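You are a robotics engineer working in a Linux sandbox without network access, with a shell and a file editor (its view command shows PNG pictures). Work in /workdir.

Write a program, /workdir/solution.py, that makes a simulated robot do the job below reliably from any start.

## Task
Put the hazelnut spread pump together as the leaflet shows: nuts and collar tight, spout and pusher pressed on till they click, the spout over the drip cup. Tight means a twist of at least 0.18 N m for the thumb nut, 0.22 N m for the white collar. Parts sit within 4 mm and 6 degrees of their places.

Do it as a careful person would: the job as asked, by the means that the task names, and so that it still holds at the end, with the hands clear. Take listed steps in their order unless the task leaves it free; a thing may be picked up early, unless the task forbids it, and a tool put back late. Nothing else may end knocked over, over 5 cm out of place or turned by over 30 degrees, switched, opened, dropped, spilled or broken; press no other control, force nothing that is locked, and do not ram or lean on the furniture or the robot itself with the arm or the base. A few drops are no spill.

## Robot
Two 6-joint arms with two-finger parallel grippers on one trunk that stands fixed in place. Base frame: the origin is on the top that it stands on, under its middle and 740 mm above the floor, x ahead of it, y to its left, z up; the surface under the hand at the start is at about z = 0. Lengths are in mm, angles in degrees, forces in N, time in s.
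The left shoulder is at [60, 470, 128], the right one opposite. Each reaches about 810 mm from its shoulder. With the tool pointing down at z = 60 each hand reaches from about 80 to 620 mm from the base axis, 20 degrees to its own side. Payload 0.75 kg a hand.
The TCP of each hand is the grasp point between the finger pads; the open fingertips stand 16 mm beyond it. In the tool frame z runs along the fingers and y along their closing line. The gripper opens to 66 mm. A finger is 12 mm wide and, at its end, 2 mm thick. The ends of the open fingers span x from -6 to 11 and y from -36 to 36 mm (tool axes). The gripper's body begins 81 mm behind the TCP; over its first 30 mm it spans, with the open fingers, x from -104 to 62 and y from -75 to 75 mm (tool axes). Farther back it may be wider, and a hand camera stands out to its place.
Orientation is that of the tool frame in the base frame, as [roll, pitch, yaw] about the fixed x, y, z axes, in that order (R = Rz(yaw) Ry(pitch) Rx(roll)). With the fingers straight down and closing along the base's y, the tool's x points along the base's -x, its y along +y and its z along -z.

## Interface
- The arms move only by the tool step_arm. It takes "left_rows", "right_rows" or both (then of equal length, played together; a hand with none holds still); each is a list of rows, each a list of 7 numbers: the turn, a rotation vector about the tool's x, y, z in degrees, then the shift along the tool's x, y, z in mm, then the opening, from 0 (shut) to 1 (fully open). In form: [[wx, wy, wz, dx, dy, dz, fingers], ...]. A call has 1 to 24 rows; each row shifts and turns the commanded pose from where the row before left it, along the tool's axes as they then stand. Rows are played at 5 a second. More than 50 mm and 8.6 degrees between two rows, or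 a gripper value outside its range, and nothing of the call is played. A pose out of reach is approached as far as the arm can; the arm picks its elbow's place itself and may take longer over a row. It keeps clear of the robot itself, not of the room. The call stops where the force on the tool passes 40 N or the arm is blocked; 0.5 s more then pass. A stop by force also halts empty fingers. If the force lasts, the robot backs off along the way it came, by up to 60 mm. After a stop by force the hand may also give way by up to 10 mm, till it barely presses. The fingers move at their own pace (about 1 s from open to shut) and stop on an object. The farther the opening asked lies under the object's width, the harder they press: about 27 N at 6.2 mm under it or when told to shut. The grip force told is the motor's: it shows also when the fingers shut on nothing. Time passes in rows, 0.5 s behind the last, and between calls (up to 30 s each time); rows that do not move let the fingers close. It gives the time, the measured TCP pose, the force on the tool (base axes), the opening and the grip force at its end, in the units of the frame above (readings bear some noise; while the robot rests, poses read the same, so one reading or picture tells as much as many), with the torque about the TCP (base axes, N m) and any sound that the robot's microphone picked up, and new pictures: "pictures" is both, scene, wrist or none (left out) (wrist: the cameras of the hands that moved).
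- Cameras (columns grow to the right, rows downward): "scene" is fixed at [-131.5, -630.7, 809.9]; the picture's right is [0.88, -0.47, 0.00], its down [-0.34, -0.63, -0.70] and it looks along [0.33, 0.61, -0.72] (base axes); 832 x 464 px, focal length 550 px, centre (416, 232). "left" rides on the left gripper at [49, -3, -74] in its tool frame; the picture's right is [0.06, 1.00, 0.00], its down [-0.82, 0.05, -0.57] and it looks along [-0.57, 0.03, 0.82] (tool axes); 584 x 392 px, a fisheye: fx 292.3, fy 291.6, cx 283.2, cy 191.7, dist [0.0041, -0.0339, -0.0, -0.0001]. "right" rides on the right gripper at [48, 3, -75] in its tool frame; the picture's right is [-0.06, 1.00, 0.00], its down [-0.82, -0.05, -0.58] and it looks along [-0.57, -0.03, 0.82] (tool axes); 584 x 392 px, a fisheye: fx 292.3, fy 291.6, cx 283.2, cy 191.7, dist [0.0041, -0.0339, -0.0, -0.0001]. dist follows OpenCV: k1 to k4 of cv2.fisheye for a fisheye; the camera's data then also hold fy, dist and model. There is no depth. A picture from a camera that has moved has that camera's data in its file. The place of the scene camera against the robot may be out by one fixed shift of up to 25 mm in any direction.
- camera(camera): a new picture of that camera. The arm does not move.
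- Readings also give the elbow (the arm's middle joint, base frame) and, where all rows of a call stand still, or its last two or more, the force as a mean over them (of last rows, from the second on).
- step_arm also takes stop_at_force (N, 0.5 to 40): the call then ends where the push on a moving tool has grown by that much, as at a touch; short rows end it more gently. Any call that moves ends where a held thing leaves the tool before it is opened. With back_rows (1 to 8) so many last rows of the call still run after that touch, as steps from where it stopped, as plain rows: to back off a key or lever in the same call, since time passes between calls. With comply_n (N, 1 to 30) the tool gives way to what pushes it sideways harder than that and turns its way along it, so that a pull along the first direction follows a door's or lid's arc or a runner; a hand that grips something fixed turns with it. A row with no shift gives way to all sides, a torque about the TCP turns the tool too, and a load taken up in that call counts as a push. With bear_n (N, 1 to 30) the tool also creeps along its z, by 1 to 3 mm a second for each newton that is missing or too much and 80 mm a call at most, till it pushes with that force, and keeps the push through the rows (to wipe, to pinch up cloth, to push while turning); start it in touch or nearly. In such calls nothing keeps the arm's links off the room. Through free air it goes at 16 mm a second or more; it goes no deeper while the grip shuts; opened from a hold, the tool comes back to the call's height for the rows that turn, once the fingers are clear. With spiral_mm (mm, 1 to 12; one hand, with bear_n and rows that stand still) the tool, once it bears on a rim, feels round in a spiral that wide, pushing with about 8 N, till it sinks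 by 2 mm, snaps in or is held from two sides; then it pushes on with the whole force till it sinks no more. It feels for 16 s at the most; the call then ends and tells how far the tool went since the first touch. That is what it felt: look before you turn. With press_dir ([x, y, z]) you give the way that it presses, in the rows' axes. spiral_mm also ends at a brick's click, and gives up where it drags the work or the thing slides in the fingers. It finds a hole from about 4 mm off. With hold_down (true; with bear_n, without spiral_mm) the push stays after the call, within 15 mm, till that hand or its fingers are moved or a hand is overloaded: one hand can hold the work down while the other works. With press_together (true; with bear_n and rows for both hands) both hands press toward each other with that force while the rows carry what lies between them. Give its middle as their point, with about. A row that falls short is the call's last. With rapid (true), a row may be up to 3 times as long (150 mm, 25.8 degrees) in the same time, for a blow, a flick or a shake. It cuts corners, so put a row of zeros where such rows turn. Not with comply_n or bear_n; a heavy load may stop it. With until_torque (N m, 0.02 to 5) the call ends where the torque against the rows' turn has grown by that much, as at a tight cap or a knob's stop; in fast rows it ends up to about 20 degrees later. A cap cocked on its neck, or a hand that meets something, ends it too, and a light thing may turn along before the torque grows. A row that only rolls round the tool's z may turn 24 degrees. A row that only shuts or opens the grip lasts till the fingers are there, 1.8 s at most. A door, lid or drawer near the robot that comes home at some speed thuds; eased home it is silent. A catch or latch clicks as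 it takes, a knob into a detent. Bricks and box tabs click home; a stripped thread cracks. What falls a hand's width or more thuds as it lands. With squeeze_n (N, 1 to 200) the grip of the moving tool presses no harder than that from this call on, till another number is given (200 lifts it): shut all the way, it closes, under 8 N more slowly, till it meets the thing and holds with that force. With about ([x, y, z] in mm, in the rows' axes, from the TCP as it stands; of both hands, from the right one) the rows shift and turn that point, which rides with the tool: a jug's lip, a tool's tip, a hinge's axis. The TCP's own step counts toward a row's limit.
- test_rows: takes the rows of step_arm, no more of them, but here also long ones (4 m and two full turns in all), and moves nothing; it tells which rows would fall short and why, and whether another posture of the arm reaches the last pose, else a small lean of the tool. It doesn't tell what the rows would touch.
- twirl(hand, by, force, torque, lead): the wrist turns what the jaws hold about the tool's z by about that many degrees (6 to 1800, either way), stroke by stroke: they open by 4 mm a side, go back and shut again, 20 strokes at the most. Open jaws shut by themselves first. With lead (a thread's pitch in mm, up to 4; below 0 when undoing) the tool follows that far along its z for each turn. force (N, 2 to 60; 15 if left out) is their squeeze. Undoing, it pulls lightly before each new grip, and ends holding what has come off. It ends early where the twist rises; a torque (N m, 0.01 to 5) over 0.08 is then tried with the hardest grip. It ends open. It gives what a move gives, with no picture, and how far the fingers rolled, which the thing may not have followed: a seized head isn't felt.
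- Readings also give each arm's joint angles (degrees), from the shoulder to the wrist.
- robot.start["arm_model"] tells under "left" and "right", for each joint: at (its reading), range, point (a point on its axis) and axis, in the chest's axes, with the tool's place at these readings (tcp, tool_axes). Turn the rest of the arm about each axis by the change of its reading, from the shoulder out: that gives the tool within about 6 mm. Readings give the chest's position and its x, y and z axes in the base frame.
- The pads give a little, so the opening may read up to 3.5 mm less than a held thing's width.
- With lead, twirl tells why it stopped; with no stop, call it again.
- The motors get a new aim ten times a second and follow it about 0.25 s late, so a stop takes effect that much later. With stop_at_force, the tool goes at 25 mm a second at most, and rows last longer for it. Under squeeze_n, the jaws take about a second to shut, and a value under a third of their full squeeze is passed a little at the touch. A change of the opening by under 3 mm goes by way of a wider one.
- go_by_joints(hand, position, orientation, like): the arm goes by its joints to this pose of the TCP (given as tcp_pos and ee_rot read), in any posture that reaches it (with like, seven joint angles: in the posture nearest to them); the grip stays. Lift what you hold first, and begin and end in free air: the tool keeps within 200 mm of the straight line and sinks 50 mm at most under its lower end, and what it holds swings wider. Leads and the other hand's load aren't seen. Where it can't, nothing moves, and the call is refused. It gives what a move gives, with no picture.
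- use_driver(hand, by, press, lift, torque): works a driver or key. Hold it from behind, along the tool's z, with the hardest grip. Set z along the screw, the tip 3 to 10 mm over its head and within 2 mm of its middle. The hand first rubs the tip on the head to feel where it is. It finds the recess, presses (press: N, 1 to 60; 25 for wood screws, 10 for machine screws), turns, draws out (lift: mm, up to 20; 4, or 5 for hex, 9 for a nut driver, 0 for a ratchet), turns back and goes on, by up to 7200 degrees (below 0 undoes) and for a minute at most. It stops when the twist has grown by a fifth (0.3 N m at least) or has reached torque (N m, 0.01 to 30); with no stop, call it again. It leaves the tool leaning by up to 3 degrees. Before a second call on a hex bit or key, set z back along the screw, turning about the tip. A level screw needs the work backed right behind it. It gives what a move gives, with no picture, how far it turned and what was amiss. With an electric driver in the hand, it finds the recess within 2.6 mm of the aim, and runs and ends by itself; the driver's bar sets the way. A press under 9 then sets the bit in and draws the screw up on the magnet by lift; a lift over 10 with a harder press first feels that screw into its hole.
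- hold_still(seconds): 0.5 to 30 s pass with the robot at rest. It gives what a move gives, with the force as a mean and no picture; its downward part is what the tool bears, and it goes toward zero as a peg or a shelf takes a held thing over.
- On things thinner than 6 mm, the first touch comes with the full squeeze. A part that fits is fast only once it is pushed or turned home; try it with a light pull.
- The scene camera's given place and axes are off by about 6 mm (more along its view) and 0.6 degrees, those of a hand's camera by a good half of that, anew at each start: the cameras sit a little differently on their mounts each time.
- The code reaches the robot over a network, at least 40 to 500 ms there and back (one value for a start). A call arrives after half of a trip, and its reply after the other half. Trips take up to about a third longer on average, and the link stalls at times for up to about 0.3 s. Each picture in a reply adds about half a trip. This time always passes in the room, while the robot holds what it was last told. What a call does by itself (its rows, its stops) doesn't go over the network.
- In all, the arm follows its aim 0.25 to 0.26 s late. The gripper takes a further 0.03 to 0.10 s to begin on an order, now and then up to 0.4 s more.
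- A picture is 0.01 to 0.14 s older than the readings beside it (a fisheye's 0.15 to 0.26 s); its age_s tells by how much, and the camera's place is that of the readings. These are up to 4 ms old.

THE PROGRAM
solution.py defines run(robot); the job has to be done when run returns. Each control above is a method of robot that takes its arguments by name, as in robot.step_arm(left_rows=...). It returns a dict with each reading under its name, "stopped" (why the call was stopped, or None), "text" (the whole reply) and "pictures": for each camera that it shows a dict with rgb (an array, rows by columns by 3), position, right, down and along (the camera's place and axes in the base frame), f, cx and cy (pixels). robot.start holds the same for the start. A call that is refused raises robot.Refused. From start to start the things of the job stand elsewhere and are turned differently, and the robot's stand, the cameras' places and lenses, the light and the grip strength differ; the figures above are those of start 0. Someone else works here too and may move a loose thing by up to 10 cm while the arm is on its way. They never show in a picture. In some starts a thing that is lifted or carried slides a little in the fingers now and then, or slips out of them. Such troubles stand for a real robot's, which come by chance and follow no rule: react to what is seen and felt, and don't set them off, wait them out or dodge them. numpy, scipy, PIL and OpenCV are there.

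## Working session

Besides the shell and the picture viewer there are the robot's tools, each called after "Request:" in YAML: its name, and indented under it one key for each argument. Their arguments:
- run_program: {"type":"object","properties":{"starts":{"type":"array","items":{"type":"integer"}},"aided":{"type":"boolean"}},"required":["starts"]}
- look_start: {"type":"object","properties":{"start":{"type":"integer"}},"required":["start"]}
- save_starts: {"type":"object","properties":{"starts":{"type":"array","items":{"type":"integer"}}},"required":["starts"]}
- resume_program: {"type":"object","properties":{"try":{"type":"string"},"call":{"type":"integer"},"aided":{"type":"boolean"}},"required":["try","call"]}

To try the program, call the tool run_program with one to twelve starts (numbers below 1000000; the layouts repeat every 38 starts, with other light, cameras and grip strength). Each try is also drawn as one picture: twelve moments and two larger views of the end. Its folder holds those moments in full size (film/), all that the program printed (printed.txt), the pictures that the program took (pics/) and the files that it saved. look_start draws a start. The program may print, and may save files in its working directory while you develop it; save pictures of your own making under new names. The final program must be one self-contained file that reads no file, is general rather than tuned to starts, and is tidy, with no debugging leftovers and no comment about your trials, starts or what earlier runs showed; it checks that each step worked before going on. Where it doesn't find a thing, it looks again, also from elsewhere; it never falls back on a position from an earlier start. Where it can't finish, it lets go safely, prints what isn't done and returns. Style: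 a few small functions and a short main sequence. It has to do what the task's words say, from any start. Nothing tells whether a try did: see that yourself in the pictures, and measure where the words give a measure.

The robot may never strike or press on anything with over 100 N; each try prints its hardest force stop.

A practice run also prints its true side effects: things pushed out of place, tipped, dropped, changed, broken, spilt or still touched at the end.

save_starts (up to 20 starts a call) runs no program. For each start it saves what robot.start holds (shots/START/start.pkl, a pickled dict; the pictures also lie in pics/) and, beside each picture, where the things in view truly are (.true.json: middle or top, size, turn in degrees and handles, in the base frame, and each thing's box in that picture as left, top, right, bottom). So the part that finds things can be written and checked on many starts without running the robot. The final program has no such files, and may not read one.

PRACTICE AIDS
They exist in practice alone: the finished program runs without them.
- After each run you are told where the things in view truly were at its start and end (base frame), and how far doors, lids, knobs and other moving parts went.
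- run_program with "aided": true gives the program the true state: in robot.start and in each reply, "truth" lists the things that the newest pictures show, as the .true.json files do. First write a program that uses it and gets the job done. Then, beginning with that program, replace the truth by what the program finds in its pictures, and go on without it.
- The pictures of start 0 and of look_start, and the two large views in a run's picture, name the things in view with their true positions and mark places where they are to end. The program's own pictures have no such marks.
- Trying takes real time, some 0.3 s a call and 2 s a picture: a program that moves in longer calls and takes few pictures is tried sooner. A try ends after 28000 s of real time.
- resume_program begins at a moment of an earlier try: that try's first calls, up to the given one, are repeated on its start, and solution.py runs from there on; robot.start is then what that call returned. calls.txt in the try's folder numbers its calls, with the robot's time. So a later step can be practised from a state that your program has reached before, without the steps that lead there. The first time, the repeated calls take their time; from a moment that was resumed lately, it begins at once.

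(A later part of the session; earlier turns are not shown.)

```bash
cd /workdir; ls; ls src dev; wc -l src/*.py dev/*.py; cat src/a_geometry.py src/b_things.py
```

```text
dev
pics
runs
shots
solution.py
src
start0
dev:
__pycache__
boxfit.py
bundle0.py
cache
common.py
cover.py
cover2.py
dim.json
dims.py
drift.py
env.py
errfit.py
errfit2.py
fing.py
fit1.py
harness.py
lab.py
layouts.py
mech.py
mont.py
notes.py
plot.py
probe.py
sheet.py
show1.py
src_v1
t_cal.py
t_col.py
t_find.py
t_fit.py
t_leaf.py
t_o2.py
t_ortho.py
t_prof.py
t_show.py
t_yaw.py
truth.py
v2.py
v3.py
views.py
vis0.py

src:
a_geometry.py
b_things.py
c_camera.py
d_finding.py
e_hand.py
f_planning.py
g_looking.py
h_handling.py
i_job.py
   123 src/a_geometry.py
   149 src/b_things.py
   187 src/c_camera.py
   159 src/d_finding.py
   143 src/e_hand.py
   113 src/f_planning.py
   118 src/g_looking.py
   126 src/h_handling.py
    50 src/i_job.py
    41 dev/boxfit.py
    49 dev/bundle0.py
    15 dev/common.py
    18 dev/cover.py
    18 dev/cover2.py
    28 dev/dims.py
    12 dev/drift.py
    37 dev/env.py
    34 dev/errfit.py
    21 dev/errfit2.py
    52 dev/fing.py
    19 dev/fit1.py
    58 dev/harness.py
    94 dev/lab.py
    16 dev/layouts.py
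   118 dev/mech.py
    12 dev/mont.py
     8 dev/notes.py
     6 dev/plot.py
    55 dev/probe.py
    12 dev/sheet.py
    10 dev/show1.py
     9 dev/t_cal.py
    22 dev/t_col.py
    14 dev/t_find.py
    11 dev/t_fit.py
     8 dev/t_leaf.py
     7 dev/t_o2.py
    21 dev/t_ortho.py
     5 dev/t_prof.py
     4 dev/t_show.py
    24 dev/t_yaw.py
     7 dev/truth.py
     5 dev/v2.py
     5 dev/v3.py
    26 dev/views.py
   155 dev/vis0.py
  2224 total
"""Puts the hazelnut spread pump together as its leaflet shows.

The hand cameras survey the table and calibrate the arms. Then each part is
found, gripped, measured in the fingers, brought to its place and checked there.
Lengths are in mm, angles in degrees; a pose is a 4 x 4 matrix.
"""
import collections
import contextlib
import functools
import itertools

import cv2
import numpy as np
from numpy.linalg import inv, norm
from scipy.optimize import least_squares
from scipy.spatial.transform import Rotation


class Trouble(Exception):
    """A step did not work out."""


# ---------------------------------------------------------------- poses and arms

SIDES = {"left": 1, "right": -1}
UPPER_ARM, FOREARM, WRIST, CRANK = 305.94, 300.0, 199.7, 11.31
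JOINT_RANGE = np.array([(-175, 175), (-104, 70), (2, 178), (-175, 175), (-105, 126), (-175, 175)])


def shift(x=0.0, y=0.0, z=0.0):
    pose = np.tile(np.eye(4), np.broadcast(x, y, z).shape + (1, 1))
    pose[..., 0, 3], pose[..., 1, 3], pose[..., 2, 3] = x, y, z
    return pose


def turn(axis, angle):
    i, j = {"x": (1, 2), "y": (2, 0), "z": (0, 1)}[axis]
    pose, angle = np.tile(np.eye(4), np.shape(angle) + (1, 1)), np.radians(angle)
    pose[..., i, i] = pose[..., j, j] = np.cos(angle)
    pose[..., j, i], pose[..., i, j] = np.sin(angle), -np.sin(angle)
    return pose


def as_pose(steps):
    """Rotation vector and shift (six numbers) to a pose."""
    steps = np.array(steps, float)
    pose = shift(*steps[..., 3:].T)
    pose[..., :3, :3] = Rotation.from_rotvec(steps[..., :3], degrees=True).as_matrix()
    return pose


def as_steps(pose):
    return np.concatenate([Rotation.from_matrix(pose[..., :3, :3]).as_rotvec(degrees=True), pose[..., :3, 3]], -1)


def carry(pose, points):
    return np.asarray(points, float) @ np.swapaxes(pose[..., :3, :3], -1, -2) + (
        pose[:3, 3] if pose.ndim == 2 else pose[..., None, :3, 3])


def unit(vectors):
    return vectors / (norm(vectors, axis=-1, keepdims=True) + 1e-12)


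def grid(*axes):
    return [a.ravel() for a in np.meshgrid(*axes, indexing="ij")]


def links(side, joints):
    """Poses of the elbow, the wrist and the tool."""
    q = np.moveaxis(np.asarray(joints, float), -1, 0)
    elbow = shift(60, 470 * side, 128) @ turn("z", -side * q[0]) @ turn("y", q[1]) @ shift(60, 0, 300)
    wrist = elbow @ turn("y", q[2]) @ turn("z", -side * q[3]) @ shift(z=FOREARM) @ turn("y", q[4])
    return elbow, wrist, wrist @ turn("z", -side * q[5]) @ shift(z=WRIST)


def joints_for(side, tool):
    """Joint angles (elbow up) for tool poses, and the wrist's distance from the shoulder."""
    x, y, z = np.moveaxis(tool[..., :3, 3] - WRIST * tool[..., :3, 2] - (60, 470 * side, 128), -1, 0)
    reach = np.sqrt(x * x + y * y + z * z)
    d = np.clip(reach, 20, UPPER_ARM + FOREARM - 0.5)
    heading = np.degrees(np.arctan2(y, x))
    lean = np.degrees(np.arctan2(np.hypot(x, y), z) - np.arccos((UPPER_ARM**2 + d * d - FOREARM**2) / (2 * UPPER_ARM * d)))
    bend = 180 - np.degrees(np.arccos((UPPER_ARM**2 + FOREARM**2 - d * d) / (2 * UPPER_ARM * FOREARM)))
    rest = turn("y", -lean - bend) @ turn("z", -heading) @ tool
    wrist = np.degrees([-side * np.arctan2(rest[..., 1, 2], rest[..., 0, 2]), np.arccos(np.clip(rest[..., 2, 2], -1, 1)),
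                        -side * np.arctan2(rest[..., 2, 1], -rest[..., 2, 0])])
    return np.stack([-side * heading, lean - CRANK, bend + CRANK, *wrist], -1), reach


class Arm:
    """An arm's kinematics, with the errors of its readings as far as they are known."""

    def __init__(self, name, reply):
        self.name, self.side, self.reply = name, SIDES[name], reply
        self.shoulder = np.array([60.0, 470 * self.side, 128])
        self.errors = np.zeros(12)  # six joint offsets, the base's shift, the camera's turn
        picture = reply["pictures"][name]
        camera = shift(*picture["position"])
        camera[:3, :3] = Rotation.from_matrix(np.array([picture[k] for k in ("right", "down", "along")]).T).as_matrix()
        self.sighted = inv(self.reading()) @ camera

    def reading(self):
        pose = shift(*self.reply[self.name + "_tcp_pos"])
        pose[:3, :3] = Rotation.from_euler("xyz", self.reply[self.name + "_ee_rot"], degrees=True).as_matrix()
        return pose

    def joints(self):
        return joints_for(self.side, self.reading())[0]

    def gap(self):
        return self.reply[self.name + "_finger_gap"]

    def tool(self, joints=None):
        joints = self.joints() if joints is None else joints
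        return shift(*self.errors[6:9]) @ links(self.side, joints + self.errors[:6])[2]

    def solve(self, tool):
        joints, reach = joints_for(self.side, shift(*-self.errors[6:9]) @ tool)
        return joints - self.errors[:6], reach

    def mount(self):
        return shift(z=8) @ as_pose([*self.errors[9:], 0, 0, -8]) @ self.sighted
# ---------------------------------------------------------------- things

def stretch(start, end, count):
    """Points along a line, each with the step that it stands for."""
    step = (np.array(end, float) - start) / count
    return np.hstack([start + np.outer(np.arange(count) + 0.5, step), np.tile(step, (count, 1))])


def rim(size, height):
    """Points and steps around a circle (size is its radius) or a rectangle (its half widths)."""
    if np.isscalar(size):
        count = int(24 + size)
        angle = np.arange(count) * 2 * np.pi / count
        x, y, step = size * np.cos(angle), size * np.sin(angle), 2 * np.pi / count
        return np.c_[x, y, 0 * x + height, -y * step, x * step, 0 * x]
    corners = np.array([(1, 1, 1), (-1, 1, 1), (-1, -1, 1), (1, -1, 1)]) * (*size, height)
    return np.vstack([stretch(corners[i - 1], corners[i], int(8 + size[1 - i % 2] / 4)) for i in range(4)])


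class Solid:
    """A cylinder, a box or (without height) a ball, along the z of its place. Without a colour it shows no edges."""

    def __init__(self, colour, size, low, high, bore=0, place=np.eye(4)):
        self.colour, self.size, self.low, self.high, self.bore, self.place = colour, size, low, high, bore, place
        self.round, self.ball = np.isscalar(size), low == high
        self.rims = [rim(size, low), rim(size, high)] + ([rim(bore, high)] if bore else [])

    def edges(self, eye):
        """Points and steps along the edges and, as seen from the eye, the outline."""
        if self.ball:
            to_eye = eye - (0, 0, self.low)
            share = min(self.size**2 / (to_eye @ to_eye), 0.9)
            facing = turn("z", np.degrees(np.arctan2(eye[1], eye[0]))) @ turn("y", np.degrees(np.arccos(unit(to_eye)[2])))
            outline = rim(self.size * np.sqrt(1 - share), share * norm(to_eye))
            return np.hstack([carry(shift(z=self.low) @ facing, outline[:, :3]), outline[:, 3:] @ facing[:3, :3].T])
        if self.round:
            angles = np.arctan2(eye[1], eye[0]) + np.arccos(min(1, self.size / (np.hypot(*eye[:2]) + 1e-9))) * np.array([1, -1])
            feet = self.size * np.c_[np.cos(angles), np.sin(angles)]
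        else:
            feet = np.array([(1, 1), (-1, 1), (-1, -1), (1, -1)]) * self.size
        count = int(4 + (self.high - self.low) / 5)
        return np.vstack(self.rims + [stretch((*foot, self.low), (*foot, self.high), count) for foot in feet])

    def hides(self, eye, points):
        """Which points it hides from the eye."""
        way = points - eye + 1e-9

        def between(axis, low, high):
            a, b = (low - eye[axis]) / way[:, axis], (high - eye[axis]) / way[:, axis]
            return np.minimum(a, b), np.maximum(a, b)

        def within(size, margin):
            if np.isscalar(size):
                a, b = (way[:, :2] ** 2).sum(1), way[:, :2] @ eye[:2]
                root = np.sqrt(np.maximum(b * b - a * (eye[:2] @ eye[:2] - (size + margin) ** 2), 0))
                return (-b - root) / a, (-b + root) / a
            (a, b), (c, d) = (between(i, -size[i] - margin, size[i] + margin) for i in (0, 1))
            return np.maximum(a, c), np.minimum(b, d)

        core = 0.65 * self.size if self.ball else -0.1
        (a, b), (c, d) = within(core if self.ball else self.size, -0.1), between(2, self.low - core, self.high + core)
        enters, leaves = np.maximum(np.maximum(a, c), 0), np.minimum(np.minimum(b, d), 1 - 0.3 / norm(way, axis=1))
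        a, b = within(self.bore, 0.1) if self.bore else (1, 0)
        return (leaves > enters + 1e-6) & ~((a <= enters) & (b >= leaves))

    def distance(self, points):
        """How far points lie outside of it (negative inside), its bore counting as filled."""
        x, y, z = np.moveaxis(points, -1, 0)
        if self.ball:
            return np.sqrt(x * x + y * y + (z - self.low) ** 2) - self.size
        outside = [np.hypot(x, y) - self.size] if self.round else [abs(x) - self.size[0], abs(y) - self.size[1]]
        outside.append(np.maximum(self.low - z, z - self.high))
        return np.sqrt(sum(np.maximum(o, 0) ** 2 for o in outside)) + np.minimum(np.max(outside, 0), 0)


STUDS = [shift(x=72), shift(x=-72)]
SHAPES = {
    "housing": [Solid("light", (88, 66), 0, 82.5, 50.5), Solid("light", (42, 38), 0, 9, (36.5, 29), shift(y=-102)),
                Solid("light", (60, 0.1), 37, 73, 0, shift(y=-66)), Solid(None, 51, 0, 13)]
    + [Solid("light", *size, 0, stud) for stud in STUDS for size in ((8, 82.5, 105), (2.8, 105, 127))],
    "drip cup": [Solid("dark", (34, 26.2), 0, 17.8)],
    "liner": [Solid("yellow", 48.75, 0, 93, 46.9)],
    "cover": [Solid("dark", (88, 52), 0, 5.8), Solid("dark", 20.6, 11.3, 23, 16.8), Solid(None, 19.5, 5.8, 11.3, 16.8)]
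    + [Solid("dark", 3.65, 5.6, 5.81, 0, stud) for stud in STUDS],
    "thumb nut": [Solid("yellow", 13.6, 5.3, 16, 3.2), Solid("yellow", 10.4, 0, 5.3)],
    "barrel": [Solid("light", 16, 2, 108), Solid("light", 20.7, 108, 122, 13.8), Solid(None, 14, 0, 2)],
    "ball": [Solid("light", 7.8, 8, 8)],
    "spring": [Solid("light", 11.8, 3, 69.7, 10.2), Solid(None, 11.8, 0, 3, 10.2)],
    "piston": [Solid("blue", 12.3, 0, 17.1), Solid("light", 5.9, 17.1, 91.5)],
    "collar": [Solid("light", 27.1, 0, 28, 6.45)],
    "portion ring": [Solid("red", 11.9, 0, 15.9, 6.35)],
    "spout": [Solid("light", 13.4, 0, 25.4), Solid("light", 5, 25.4, 37), Solid(None, 4.8, 0, 20, 0, shift(y=-102)),
              Solid("light", 4.85, 13.4, 102, 0, shift(z=18.2) @ turn("x", 90.4))],
    "pusher": [Solid("brown", 20, 7.2, 17.2), Solid("brown", 10, 0, 7.2)],
    "block": [Solid("light", (120, 30), 0, 28)]
    + [Solid("dark", size, 27.8, 28.01, 0, shift(x)) for x, size in ((-90, 17), (-25, 13), (35, 13))],
    "leaflet": [Solid("light", (210, 1.5), 0, 305, 0, shift(y=-95) @ turn("x", -30)), Solid("light", (210, 96), 0, 3.5)],
    "stand": [Solid("dark", 52, 0, 110), Solid("dark", 24, 0, 520, 0, shift(z=107) @ turn("y", -18.5))]
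    + [Solid("dark", *size, 0, shift(60, y)) for y in (470, -470) for size in ((105, 0, 25), (65, 25, 190))],
}


class Thing:
    """Something that stands on the table, sits on another thing or is held in a hand."""

    def __init__(self, name, pose=None):
        self.name, self.solids, self.base, self.place, self.seat = name, SHAPES[name], None, pose, None
        self.coloured = [s for s in self.solids if s.colour]
        self.hull = np.vstack([carry(s.place, s.edges(np.array([1e4, 0, 0]))[:, :3]) for s in self.solids])
        self.middle = (self.hull.min(0) + self.hull.max(0)) / 2
        self.radius = norm(self.hull - self.middle, axis=1).max()
        self.round = all(s.round and np.allclose(s.place, np.eye(4)) for s in self.solids)

    @property
    def pose(self):
        return self.place if self.base is None else self.base.pose @ self.place

    def put(self, pose, base=None):
        self.base, self.place = base, pose if base is None else inv(base.pose) @ pose

    def centre(self):
        return carry(self.pose, self.middle)

    def resting(self, tilt):
        """Its pose when it rests on the table at that tilt, its middle over the origin."""
        pose = turn("x", tilt) @ shift(*-self.middle)
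        return shift(z=-carry(pose, self.hull)[:, 2].min()) @ pose

    def rides_on(self, other):
        return self is other or self.base is other

    def edges(self, eye):
        found = []
        for solid in self.coloured:
            pose = self.pose @ solid.place
            edges = solid.edges(carry(inv(pose), eye))
            found.append(np.hstack([carry(pose, edges[:, :3]), edges[:, 3:] @ pose[:3, :3].T]))
        return np.vstack(found)

    def hides(self, eye, points):
        to_centre, hidden = self.centre() - eye, np.zeros(len(points), bool)
        near = norm(np.cross(unit(points - eye), to_centre), axis=1) < self.radius
        for solid in self.solids if near.any() else ():
            back = inv(self.pose @ solid.place)
            hidden[near] |= solid.hides(carry(back, eye), carry(back, points[near]))
        return hidden

    def distance(self, points):
        return np.min([s.distance(carry(inv(self.pose @ s.place), points)) for s in self.solids], 0)
```

```bash
cd /workdir; cat src/c_camera.py src/d_finding.py
```

```text
# ---------------------------------------------------------------- pictures

FINGER_OUTLINE = np.array([(-28, 7, -56), (-2.4, -0.1, 15.7), (7.5, -0.1, 15.7), (7.5, 1.3, 15.7),
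                           (19.5, 22, -38), (25.5, 25, -44), (25.5, 120, -44)])
FINGER_EDGES = np.array([[(7.5, -0.1, 15.7), (-2.4, -0.1, 15.7)], [(-2.4, -0.1, 15.7), (-17.6, 4.15, -26.7)],
                         [(7.5, 1.28, 15.7), (12.9, 13.6, -11.7)]])


COLOURS = {"table": [(0, 0, 0), (0.02, 0, 0.04), (-0.01, 0, -0.04)], "light": [(0.12, -0.1, 0.03), (0.1, -0.08, -0.005)],
           "dark": [(0.12, -0.08, -0.06), (0.06, -0.02, -0.12)], "yellow": [(0.22, -0.45, -0.02), (0.45, -1.1, 0)],
           "red": [(0.55, -0.08, -0.03), (1, -0.15, -0.06)], "brown": [(0.4, -0.28, -0.04)], "blue": [(-0.2, 0.35, -0.04)]}


def lookup(image, pixels):
    flat = pixels.reshape(-1, 2).astype(np.float32)
    padded = np.resize(flat, (len(flat) // 1000 + 1, 1000, 2))
    values = cv2.remap(image, padded, None, cv2.INTER_LINEAR)
    return values.reshape(-1, *image.shape[2:])[:len(flat)].reshape(pixels.shape[:-1] + image.shape[2:])


def slopes(rgb, blur):
    lab = cv2.GaussianBlur(cv2.cvtColor(rgb.astype(np.float32) / 255, cv2.COLOR_RGB2Lab), (0, 0), blur)
    dx, dy = (cv2.Sobel(lab, cv2.CV_32F, i, 1 - i) / 8 for i in (1, 0))
    return np.dstack([(dx * dx).sum(2), (dy * dy).sum(2), 2 * (dx * dy).sum(2)])


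def contrast(slope, pixels, normals):
    """How much more the colour changes across an edge than along it."""
    xx, yy, xy = np.moveaxis(lookup(slope, pixels), -1, 0)
    nx, ny = normals[..., 0], normals[..., 1]
    across = np.maximum(xx * nx * nx + yy * ny * ny + xy * nx * ny, 0)
    return np.maximum(np.sqrt(across) - np.sqrt(np.maximum(xx + yy - across, 0)), 0)


def nearest_edges(slope, pixels, normals, spread):
    """The way from each pixel to the likeliest edge along its normal, and that edge's weight."""
    way = np.arange(-3 * spread, 3 * spread + 0.01, 0.5 if spread > 1 else 0.25)
    sharp = contrast(slope, pixels[:, None] + way[:, None] * normals[:, None], normals[:, None])
    merit = sharp / (sharp + 6) * np.exp(-(way / spread) ** 2 / 4)
    merit[:, 1:-1] *= (sharp[:, 1:-1] >= sharp[:, :-2]) & (sharp[:, 1:-1] >= sharp[:, 2:])
    merit[:, [0, -1]] = 0
    best = merit.argmax(1)
    near = sharp**4 * (abs(way - way[best, None]) < 1.3) + 1e-12
    peak = sharp[np.arange(len(best)), best] * (best > 0)
    return (near * way).sum(1) / near.sum(1), (peak / (peak + 2)) ** 2


class Shot:
    """A hand camera's picture with the arm's state when it was taken."""

    def __init__(self, arm, picture):
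        self.arm, self.joints, self.gap, self.rgb = arm, arm.joints(), arm.gap(), picture["rgb"]
        self.focal, self.centre = np.array([picture["f"], picture["fy"]]), np.array([picture["cx"], picture["cy"]])
        self.lens = [*picture["dist"][::-1], 1]
        self.fine, self.coarse, self.error = slopes(self.rgb, 0.6), slopes(self.rgb, 1.5), np.eye(4)
        self.mask_fingers()

    def camera(self):
        return self.error @ self.arm.tool(self.joints) @ self.arm.mount()

    def pixels(self, points):
        """Where points, given in the camera's frame, show."""
        off = np.hypot(points[..., 0], points[..., 1]) + 1e-9
        angle = np.minimum(np.arctan2(off, points[..., 2]), 1.5)
        return points[..., :2] * (angle * np.polyval(self.lens, angle**2) / off)[..., None] * self.focal + self.centre

    def rays(self, pixels):
        flat = (pixels - self.centre) / self.focal
        angle = seen = norm(flat, axis=-1, keepdims=True)
        for _ in range(6):
            angle = seen / np.polyval(self.lens, angle**2)
        return np.concatenate([unit(flat) * np.sin(angle), np.cos(angle)], -1)

    def edge_pixels(self, points, tangents):
        """Pixels of edge points, the edges' normals there and the length that each point stands for."""
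        pixels = self.pixels(points)
        along = (self.pixels(points + 0.01 * tangents) - pixels) * 100
        return pixels, unit(along)[..., ::-1] * (-1, 1), norm(along, axis=-1)

    def outline(self, things, scene):
        """The points of these things' edges that show: owners, points (camera's frame), pixels, normals, weights."""
        camera = self.camera()
        edges = [thing.edges(camera[:3, 3]) for thing in things]
        owners, edges = np.repeat(np.arange(len(things)), [len(e) for e in edges]), np.vstack(edges)
        points = carry(inv(camera), edges[:, :3])
        pixels, normals, lengths = self.edge_pixels(points, edges[:, 3:] @ camera[:3, :3])
        shows = (lookup(self.clear, pixels) > 0.9) & (points[:, 2] > 20)
        for thing in scene:
            shows[shows] = ~thing.hides(camera[:3, 3], edges[shows, :3])
        return owners[shows], points[shows], pixels[shows], normals[shows], np.minimum(lengths[shows] / 3, 2)

    def tints(self):
        """Red and blue against green, and the brightness, as logarithms."""
        red, green, blue = np.log(cv2.GaussianBlur(self.rgb, (0, 0), 0.7) + np.float32(4)).transpose(2, 0, 1)
        return np.dstack([red - green, blue - green, 0.08 * green])

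    def colours(self):
        """For each pixel, which of the COLOURS it has, counting from 1; 0 where the fingers hide it."""
        usual = np.float32([t for tints in COLOURS.values() for t in tints])
        numbers = np.repeat(np.arange(len(COLOURS)) + 1, [len(tints) for tints in COLOURS.values()])
        likeness = (self.tints() - self.arm.table_tint) @ usual.T - (usual**2).sum(1) / 2
        return (numbers[likeness.argmax(2)] * self.clear).astype(np.uint8)

    def mask_fingers(self):
        rows, columns = np.indices(self.rgb.shape[:2])
        hidden = (np.hypot(columns - self.centre[0], rows - self.centre[1]) > 1.04 * self.focal[0]).astype(np.uint8)
        for side in (1, -1):
            corners = (FINGER_OUTLINE + (0, self.gap / 2, 0)) * (1, side, 1)
            outline = self.pixels(carry(inv(self.arm.mount()), np.vstack(np.linspace(corners[:-1], corners[1:], 12, axis=1))))
            cv2.fillPoly(hidden, [np.vstack([outline, (outline[-1, 0], 900), (outline[0, 0], 900)]).round().astype(np.int32)], 1)
        hidden[[0, -1]] = hidden[:, [0, -1]] = 1
        self.clear = (cv2.dilate(hidden, np.ones((5, 5))) == 0).astype(np.float32)


def sight_camera(arm, shots):
    """Finds the camera's place on the gripper from the edges of the fingers."""
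    shot, ends = shots[0], FINGER_EDGES + (0, np.median([s.gap for s in shots]) / 2, 0)
    ends = np.vstack([ends, ends * (1, -1, 1)])
    counts = (8, 30, 30) * 2
    points = np.vstack([a + np.outer(np.linspace(0.1, 0.9, n), b - a) for (a, b), n in zip(ends, counts)])
    tangents = np.repeat(ends[:, 1] - ends[:, 0], counts, 0)
    usual = np.median([s.rgb for s in shots], 0)
    fine, coarse = slopes(usual, 0.6), slopes(usual, 2)
    view = inv(arm.sighted)
    normals = shot.edge_pixels(carry(view, points), tangents @ view[:3, :3].T)[1]
    tries = np.array(grid([0], [0], [0], *[np.arange(-15, 15.1, 1.25)] * 3)).T
    merit = contrast(coarse, shot.pixels(carry(view @ as_pose(tries), points)), normals)
    steps = tries[np.sqrt(merit).sum(1).argmax()]
    for spread in (3, 2, 1, 1):
        def place(x):
            return shot.pixels(carry(view @ as_pose(x), points))
        way, weight = nearest_edges(fine, place(steps), normals, spread)
        edges = place(steps) + way[:, None] * normals
        steps = least_squares(lambda x: np.r_[((place(x) - edges) * normals).sum(1) * weight, 2 * x[:3]],
                              steps, loss="cauchy", f_scale=0.4 * spread).x
    arm.sighted = inv(as_pose(steps)) @ arm.sighted
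    for shot in shots:
        shot.mask_fingers()


def table_tint(shots):
    """The commonest tint of what lies between the arms."""
    tints = []
    for shot in shots:
        pixels = shot.pixels(carry(inv(shot.camera()), np.c_[(*grid(range(50, 500, 15), range(-450, 451, 15), [0]),)]))
        tints.append(lookup(shot.tints(), pixels)[lookup(shot.clear, pixels) > 0.9])
    return np.median(np.vstack(tints), 0)


ERROR_SPREAD = np.array([1, 0.5, 0.5, 2.5, 2.5, 2.5, 5, 5, 1, 0.3, 0.3, 0.3])


def shared_features(shots):
    """Pairs of pictures and the rays, in their cameras' frames, to spots that both show."""
    sift, found, pairs = cv2.SIFT_create(contrastThreshold=0.02), [], []
    for shot in shots:
        mask = cv2.erode(shot.clear.astype(np.uint8), np.ones((11, 11)))
        spots, looks = sift.detectAndCompute(cv2.cvtColor(shot.rgb, cv2.COLOR_RGB2GRAY), mask)
        found.append((shot.rays(np.array([s.pt for s in spots]).reshape(-1, 2) - 0.25), looks))
    for (i, (rays_i, looks_i)), (j, (rays_j, looks_j)) in itertools.combinations(enumerate(found), 2):
        if min(len(rays_i), len(rays_j)) > 1:
            pairs += [(i, j, rays_i[a.queryIdx], rays_j[a.trainIdx])
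                      for a, b in cv2.BFMatcher().knnMatch(looks_i, looks_j, 2) if a.distance < 0.7 * b.distance]
    return [np.array(column) for column in zip(*pairs)]


def calibrate(arms, shots):
    """Finds the errors of the arms' readings: with them, the rays to each shared spot meet."""
    first, second, rays_a, rays_b = shared_features(shots)

    def misses(errors):
        for arm, own in zip(arms, errors.reshape(2, -1)):
            arm.errors = own
        cameras = np.array([shot.camera() for shot in shots])
        a, b = (np.einsum("nij,nj->ni", cameras[k, :3, :3], rays) for k, rays in ((first, rays_a), (second, rays_b)))
        base = cameras[second, :3, 3] - cameras[first, :3, 3]
        a_side, b_side = np.cross(a, base), np.cross(b, base)
        return 290 * (a_side * b).sum(1) / np.sqrt((a_side**2 + b_side**2).sum(1) + 1)

    errors, prior = np.zeros(24), np.diag(np.tile(ERROR_SPREAD, 2) ** -2.0) * 10
    for spread in np.repeat([16, 8, 4, 2, 1.2], 3):
        miss = misses(errors)
        slope = np.array([misses(errors + e) - miss for e in np.eye(24) * 0.01]) * 100
        weighted = slope / (1 + (miss / spread) ** 2) ** 2 / spread**2
        errors = errors - np.linalg.solve(weighted @ slope.T + prior, weighted @ miss + prior @ errors)
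    return np.mean(abs(misses(errors)) < 1.5)
# ---------------------------------------------------------------- measuring and finding

ON_TABLE = (0.01, 0.01, 30, 30, 30, 0.01)
CAMERA_SLACK = (0.04, 0.04, 0.04, 0.2, 0.2, 0.2)
RIGID = (0.001,) * 6
CELL, LEVELS = 4, (4, 12, 22, 45, 75, 105, 180)
TILTS = {"barrel": (0, 87.4), "spring": (0, 90), "piston": (0, 94.8), "thumb nut": (0, 90), "portion ring": (0, 90)}


def edge_terms(shot, things, scene, pivots, moved, spread):
    """How far the edges in a shot lie from those of the things, and how that changes with steps about the pivots."""
    owners, points, pixels, normals, weights = shot.outline(things, scene)
    way, sharp = nearest_edges(shot.fine, pixels, normals, spread)
    slope = ((shot.pixels(points + 0.01 * np.eye(3)[:, None]) - pixels) * normals).sum(2).T * 100
    columns = []
    for back, signs in zip([*inv(pivots) @ shot.camera(), np.eye(4)], moved + [[-1] * len(things)]):
        along = slope @ back[:3, :3].T * np.array(signs)[owners, None]
        columns += [np.radians(np.cross(carry(back, points), along)), along]
    return np.hstack(columns), way, weights * sharp


def fit(shots, scene, loose, slack=RIGID, passes=(4, 2.5, 1.5, 1, 1)):
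    """Moves the loose things (thing, pivot, spread of its six steps) till their edges lie on those in the shots."""
    movers, pivots, spreads = map(list, zip(*loose))
    things = [t for t in scene if any(t.rides_on(m) for m in movers)]
    moved = [[t.rides_on(m) for t in things] for m in movers]
    starts, errors = [(m.place, m.place @ inv(m.pose)) for m in movers], [s.error for s in shots]
    frames = np.array(pivots + [s.camera() for s in shots])
    prior = np.diag(np.concatenate(spreads + list(np.broadcast_to(slack, (len(shots), 6)))) ** -2.0)
    steps, shared = np.zeros(len(prior)), 6 * len(movers)
    for spread in passes:
        terms, change = [edge_terms(shot, things, scene, pivots, moved, spread) for shot in shots], np.zeros(len(prior))
        for _ in range(3):
            firmness, pull = prior.copy(), -prior @ steps
            for k, (slope, way, weights) in enumerate(terms):
                own = np.r_[:shared, shared + 6 * k + np.arange(6)]
                weighted = slope.T * weights / (1 + ((way - slope @ change[own]) / (0.5 * spread + 0.1)) ** 2) ** 2
                firmness[np.ix_(own, own)] += weighted @ slope
                pull[own] += weighted @ way
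            change = np.linalg.solve(firmness, pull)
        steps += change
        moves = frames @ as_pose(steps.reshape(-1, 6)) @ inv(frames)
        for mover, (place, to_base), move in zip(movers, starts, moves):
            mover.place = to_base @ move @ inv(to_base) @ place
        for shot, error, move in zip(shots, errors, moves[len(movers):]):
            shot.error = move @ error
    return np.sqrt(np.diag(inv(firmness))).reshape(-1, 6)


def slide(thing, shots, scene, moves):
    """Moves the thing by that one of the moves which puts its edges on the most contrast."""
    merit = np.zeros(len(moves))
    for shot in shots:
        _, points, _, normals, weights = shot.outline([t for t in scene if t.rides_on(thing)], scene)
        few = slice(None, None, 1 + len(points) // 150)
        pixels = shot.pixels(carry(inv(shot.camera()) @ moves @ shot.camera(), points[few]))
        sharp = contrast(shot.coarse, pixels, normals[few])
        merit += (sharp / (sharp + 2) * lookup(shot.clear, pixels)) @ weights[few] * few.step
    thing.put(moves[merit.argmax()] @ thing.pose, thing.base)


def match(thing, shots, scene, trust=0):
    """The share of the thing's edges that the shots show where they should be; with trust, few edges tell little."""
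    found, total = trust / 2, trust + 5
    for shot in shots:
        _, _, pixels, normals, weights = shot.outline([t for t in scene if t.rides_on(thing)], scene)
        way, sharp = nearest_edges(shot.fine, pixels, normals, 1)
        found, total = found + (weights * np.sqrt(sharp) * np.exp(-way**2 / 2)).sum(), total + weights.sum()
    return found / total


def best_views(shots, point, count):
    """The shots that show a point from nearest."""
    def distance(shot):
        local = carry(inv(shot.camera()), point)
        return norm(local) + 500 * (1 - lookup(shot.clear, shot.pixels(local[None]))[0])
    return sorted(shots, key=distance)[:count]


class Plan:
    """How many of the shots show each colour at the spots of level planes over the table."""

    def __init__(self, shots, low=(-200, -720), high=(860, 720)):
        self.shots, self.shares = shots, {}
        self.spots = x, y = np.mgrid[low[0]:high[0]:CELL, low[1]:high[1]:CELL]
        for level in LEVELS:
            spots, counts = np.float32(np.dstack([x, y, 0 * x + level, 0 * x + 1])), np.zeros((len(COLOURS) + 1, x.size))
            for shot in shots:
                points = cv2.transform(spots, inv(shot.camera())[:3])
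                colours = cv2.remap(shot.colours, np.float32(shot.pixels(points)), None, cv2.INTER_NEAREST)
                counts[colours.ravel(), np.arange(x.size)] += (np.einsum("ijk,ijk->ij", points, points).ravel() / 300**2) ** -1.5
            self.shares[level] = dict(zip(COLOURS, np.float32(counts[1:] / (counts[1:].sum(0) + 0.02)).reshape(-1, *x.shape)))

    def table(self):
        """The table top, as a flat box."""
        bare = cv2.morphologyEx(np.uint8(self.shares[LEVELS[0]]["table"] > 0.6), cv2.MORPH_OPEN, np.ones((7, 7)))
        _, patches, sizes, _ = cv2.connectedComponentsWithStats(bare)
        middle, size, angle = cv2.minAreaRect(np.float32(self.spots[:, patches == 1 + sizes[1:, -1].argmax()].T))
        return Solid("table", (size[0] / 2, size[1] / 2), -5000, 5000, 0, shift(*middle) @ turn("z", angle))

    def likeness(self, thing, stride):
        """For each shift of the thing from the origin: how far it has its colours there, and table around it."""
        reach = int(thing.radius / CELL / stride) + 4
        x, y = CELL * stride * np.mgrid[-reach:reach + 1, -reach:reach + 1]
        top, footprint, inside, around, areas = carry(thing.pose, thing.hull)[:, 2].max(), np.inf, [], [], []

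        def mean(share, mask):
            return cv2.filter2D(share[::stride, ::stride], -1, np.float32(mask / mask.sum()), borderType=cv2.BORDER_CONSTANT)

        for level in [level for level in LEVELS if level < top + 1]:
            points, shares = np.dstack([x, y, 0 * x + level]), self.shares[level]
            distances = np.array([s.distance(carry(inv(thing.pose @ s.place), points)) for s in thing.coloured])
            footprint = np.minimum(footprint, distances.min(0))
            for colour in {s.colour for s, d in zip(thing.coloured, distances) if d.min() < stride}:
                cut = distances[[s.colour == colour for s in thing.coloured]].min(0) < stride
                plain = colour in ("light", "dark")
                share = (0.5 * shares[colour] + 0.5 * (shares["light"] + shares["dark"])) if plain else shares[colour]
                inside.append(np.log(mean(share, cut) + 0.01))
                around.append(mean(shares["table"], abs(footprint - 9) < 5))
                areas.append(cut.sum() * (1 if plain else 4))
        return np.exp(2 * np.average(inside, 0, areas)) * (np.average(around, 0, areas) + 0.05)

    def guesses(self, thing, tilt):
        """Poses of the thing at that tilt with their likeness, the likeliest first."""
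        found, rest, stride = [], thing.resting(tilt), 1 + int(thing.radius / 90)
        for yaw in [0] if thing.round and not tilt else np.arange(0, 360, 7.5 if thing.radius > 50 else 15):
            thing.put(turn("z", yaw) @ rest)
            likeness = self.likeness(thing, stride)
            peaks = np.argwhere((likeness == cv2.dilate(likeness, np.ones((7, 7)))) & (likeness > 0.03))
            found += [(likeness[i, j], shift(*self.spots[:, i * stride, j * stride]) @ thing.pose) for i, j in peaks]
        return sorted(found, key=lambda guess: -guess[0])


def find(thing, plan, scene, table):
    """Puts the thing where colours and edges speak most for it; gives how well they do."""
    others, best = [t for t in scene if not t.rides_on(thing)], (0, thing.pose)
    for tilt in TILTS.get(thing.name, [0]):
        tried, first = [], 0
        for likeness, pose in plan.guesses(thing, tilt):
            hull = carry(pose, thing.hull[::7])
            core = hull.mean(0) + (hull - hull.mean(0)) * np.resize([1, 0.1, 0.4, 0.7], len(hull))[:, None]
            if len(tried) > 5 or likeness < 0.45 * first:
                break
            if (any(norm(hull - h, axis=1).mean() < 0.3 * thing.radius + 8 for h in tried)
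                    or np.mean(table.distance(carry(inv(table.place), hull)) > -12) > 0.35
                    or any(np.mean(t.distance(core) < 1) > 0.12 for t in others)):
                continue
            tried, first = tried + [hull], first or likeness
            thing.put(pose)
            shots = best_views(plan.shots, thing.centre(), 7)
            slide(thing, shots, scene, shift(*grid(*[np.linspace(-1, 1, 15) * (8 + thing.radius / 6)] * 2)))
            fit(shots, scene, [(thing, shift(*thing.centre()), ON_TABLE)], passes=(4, 2.5, 1.5))
            merit = match(thing, shots, scene)
            LOG.append((thing.name, tilt, likeness, merit, thing.pose))  # dev
            best = max(best, (merit * likeness**0.5, thing.pose), key=lambda b: b[0])
        if best[0] > 0.33:
            break
    thing.put(best[1])
    return best[0]
```

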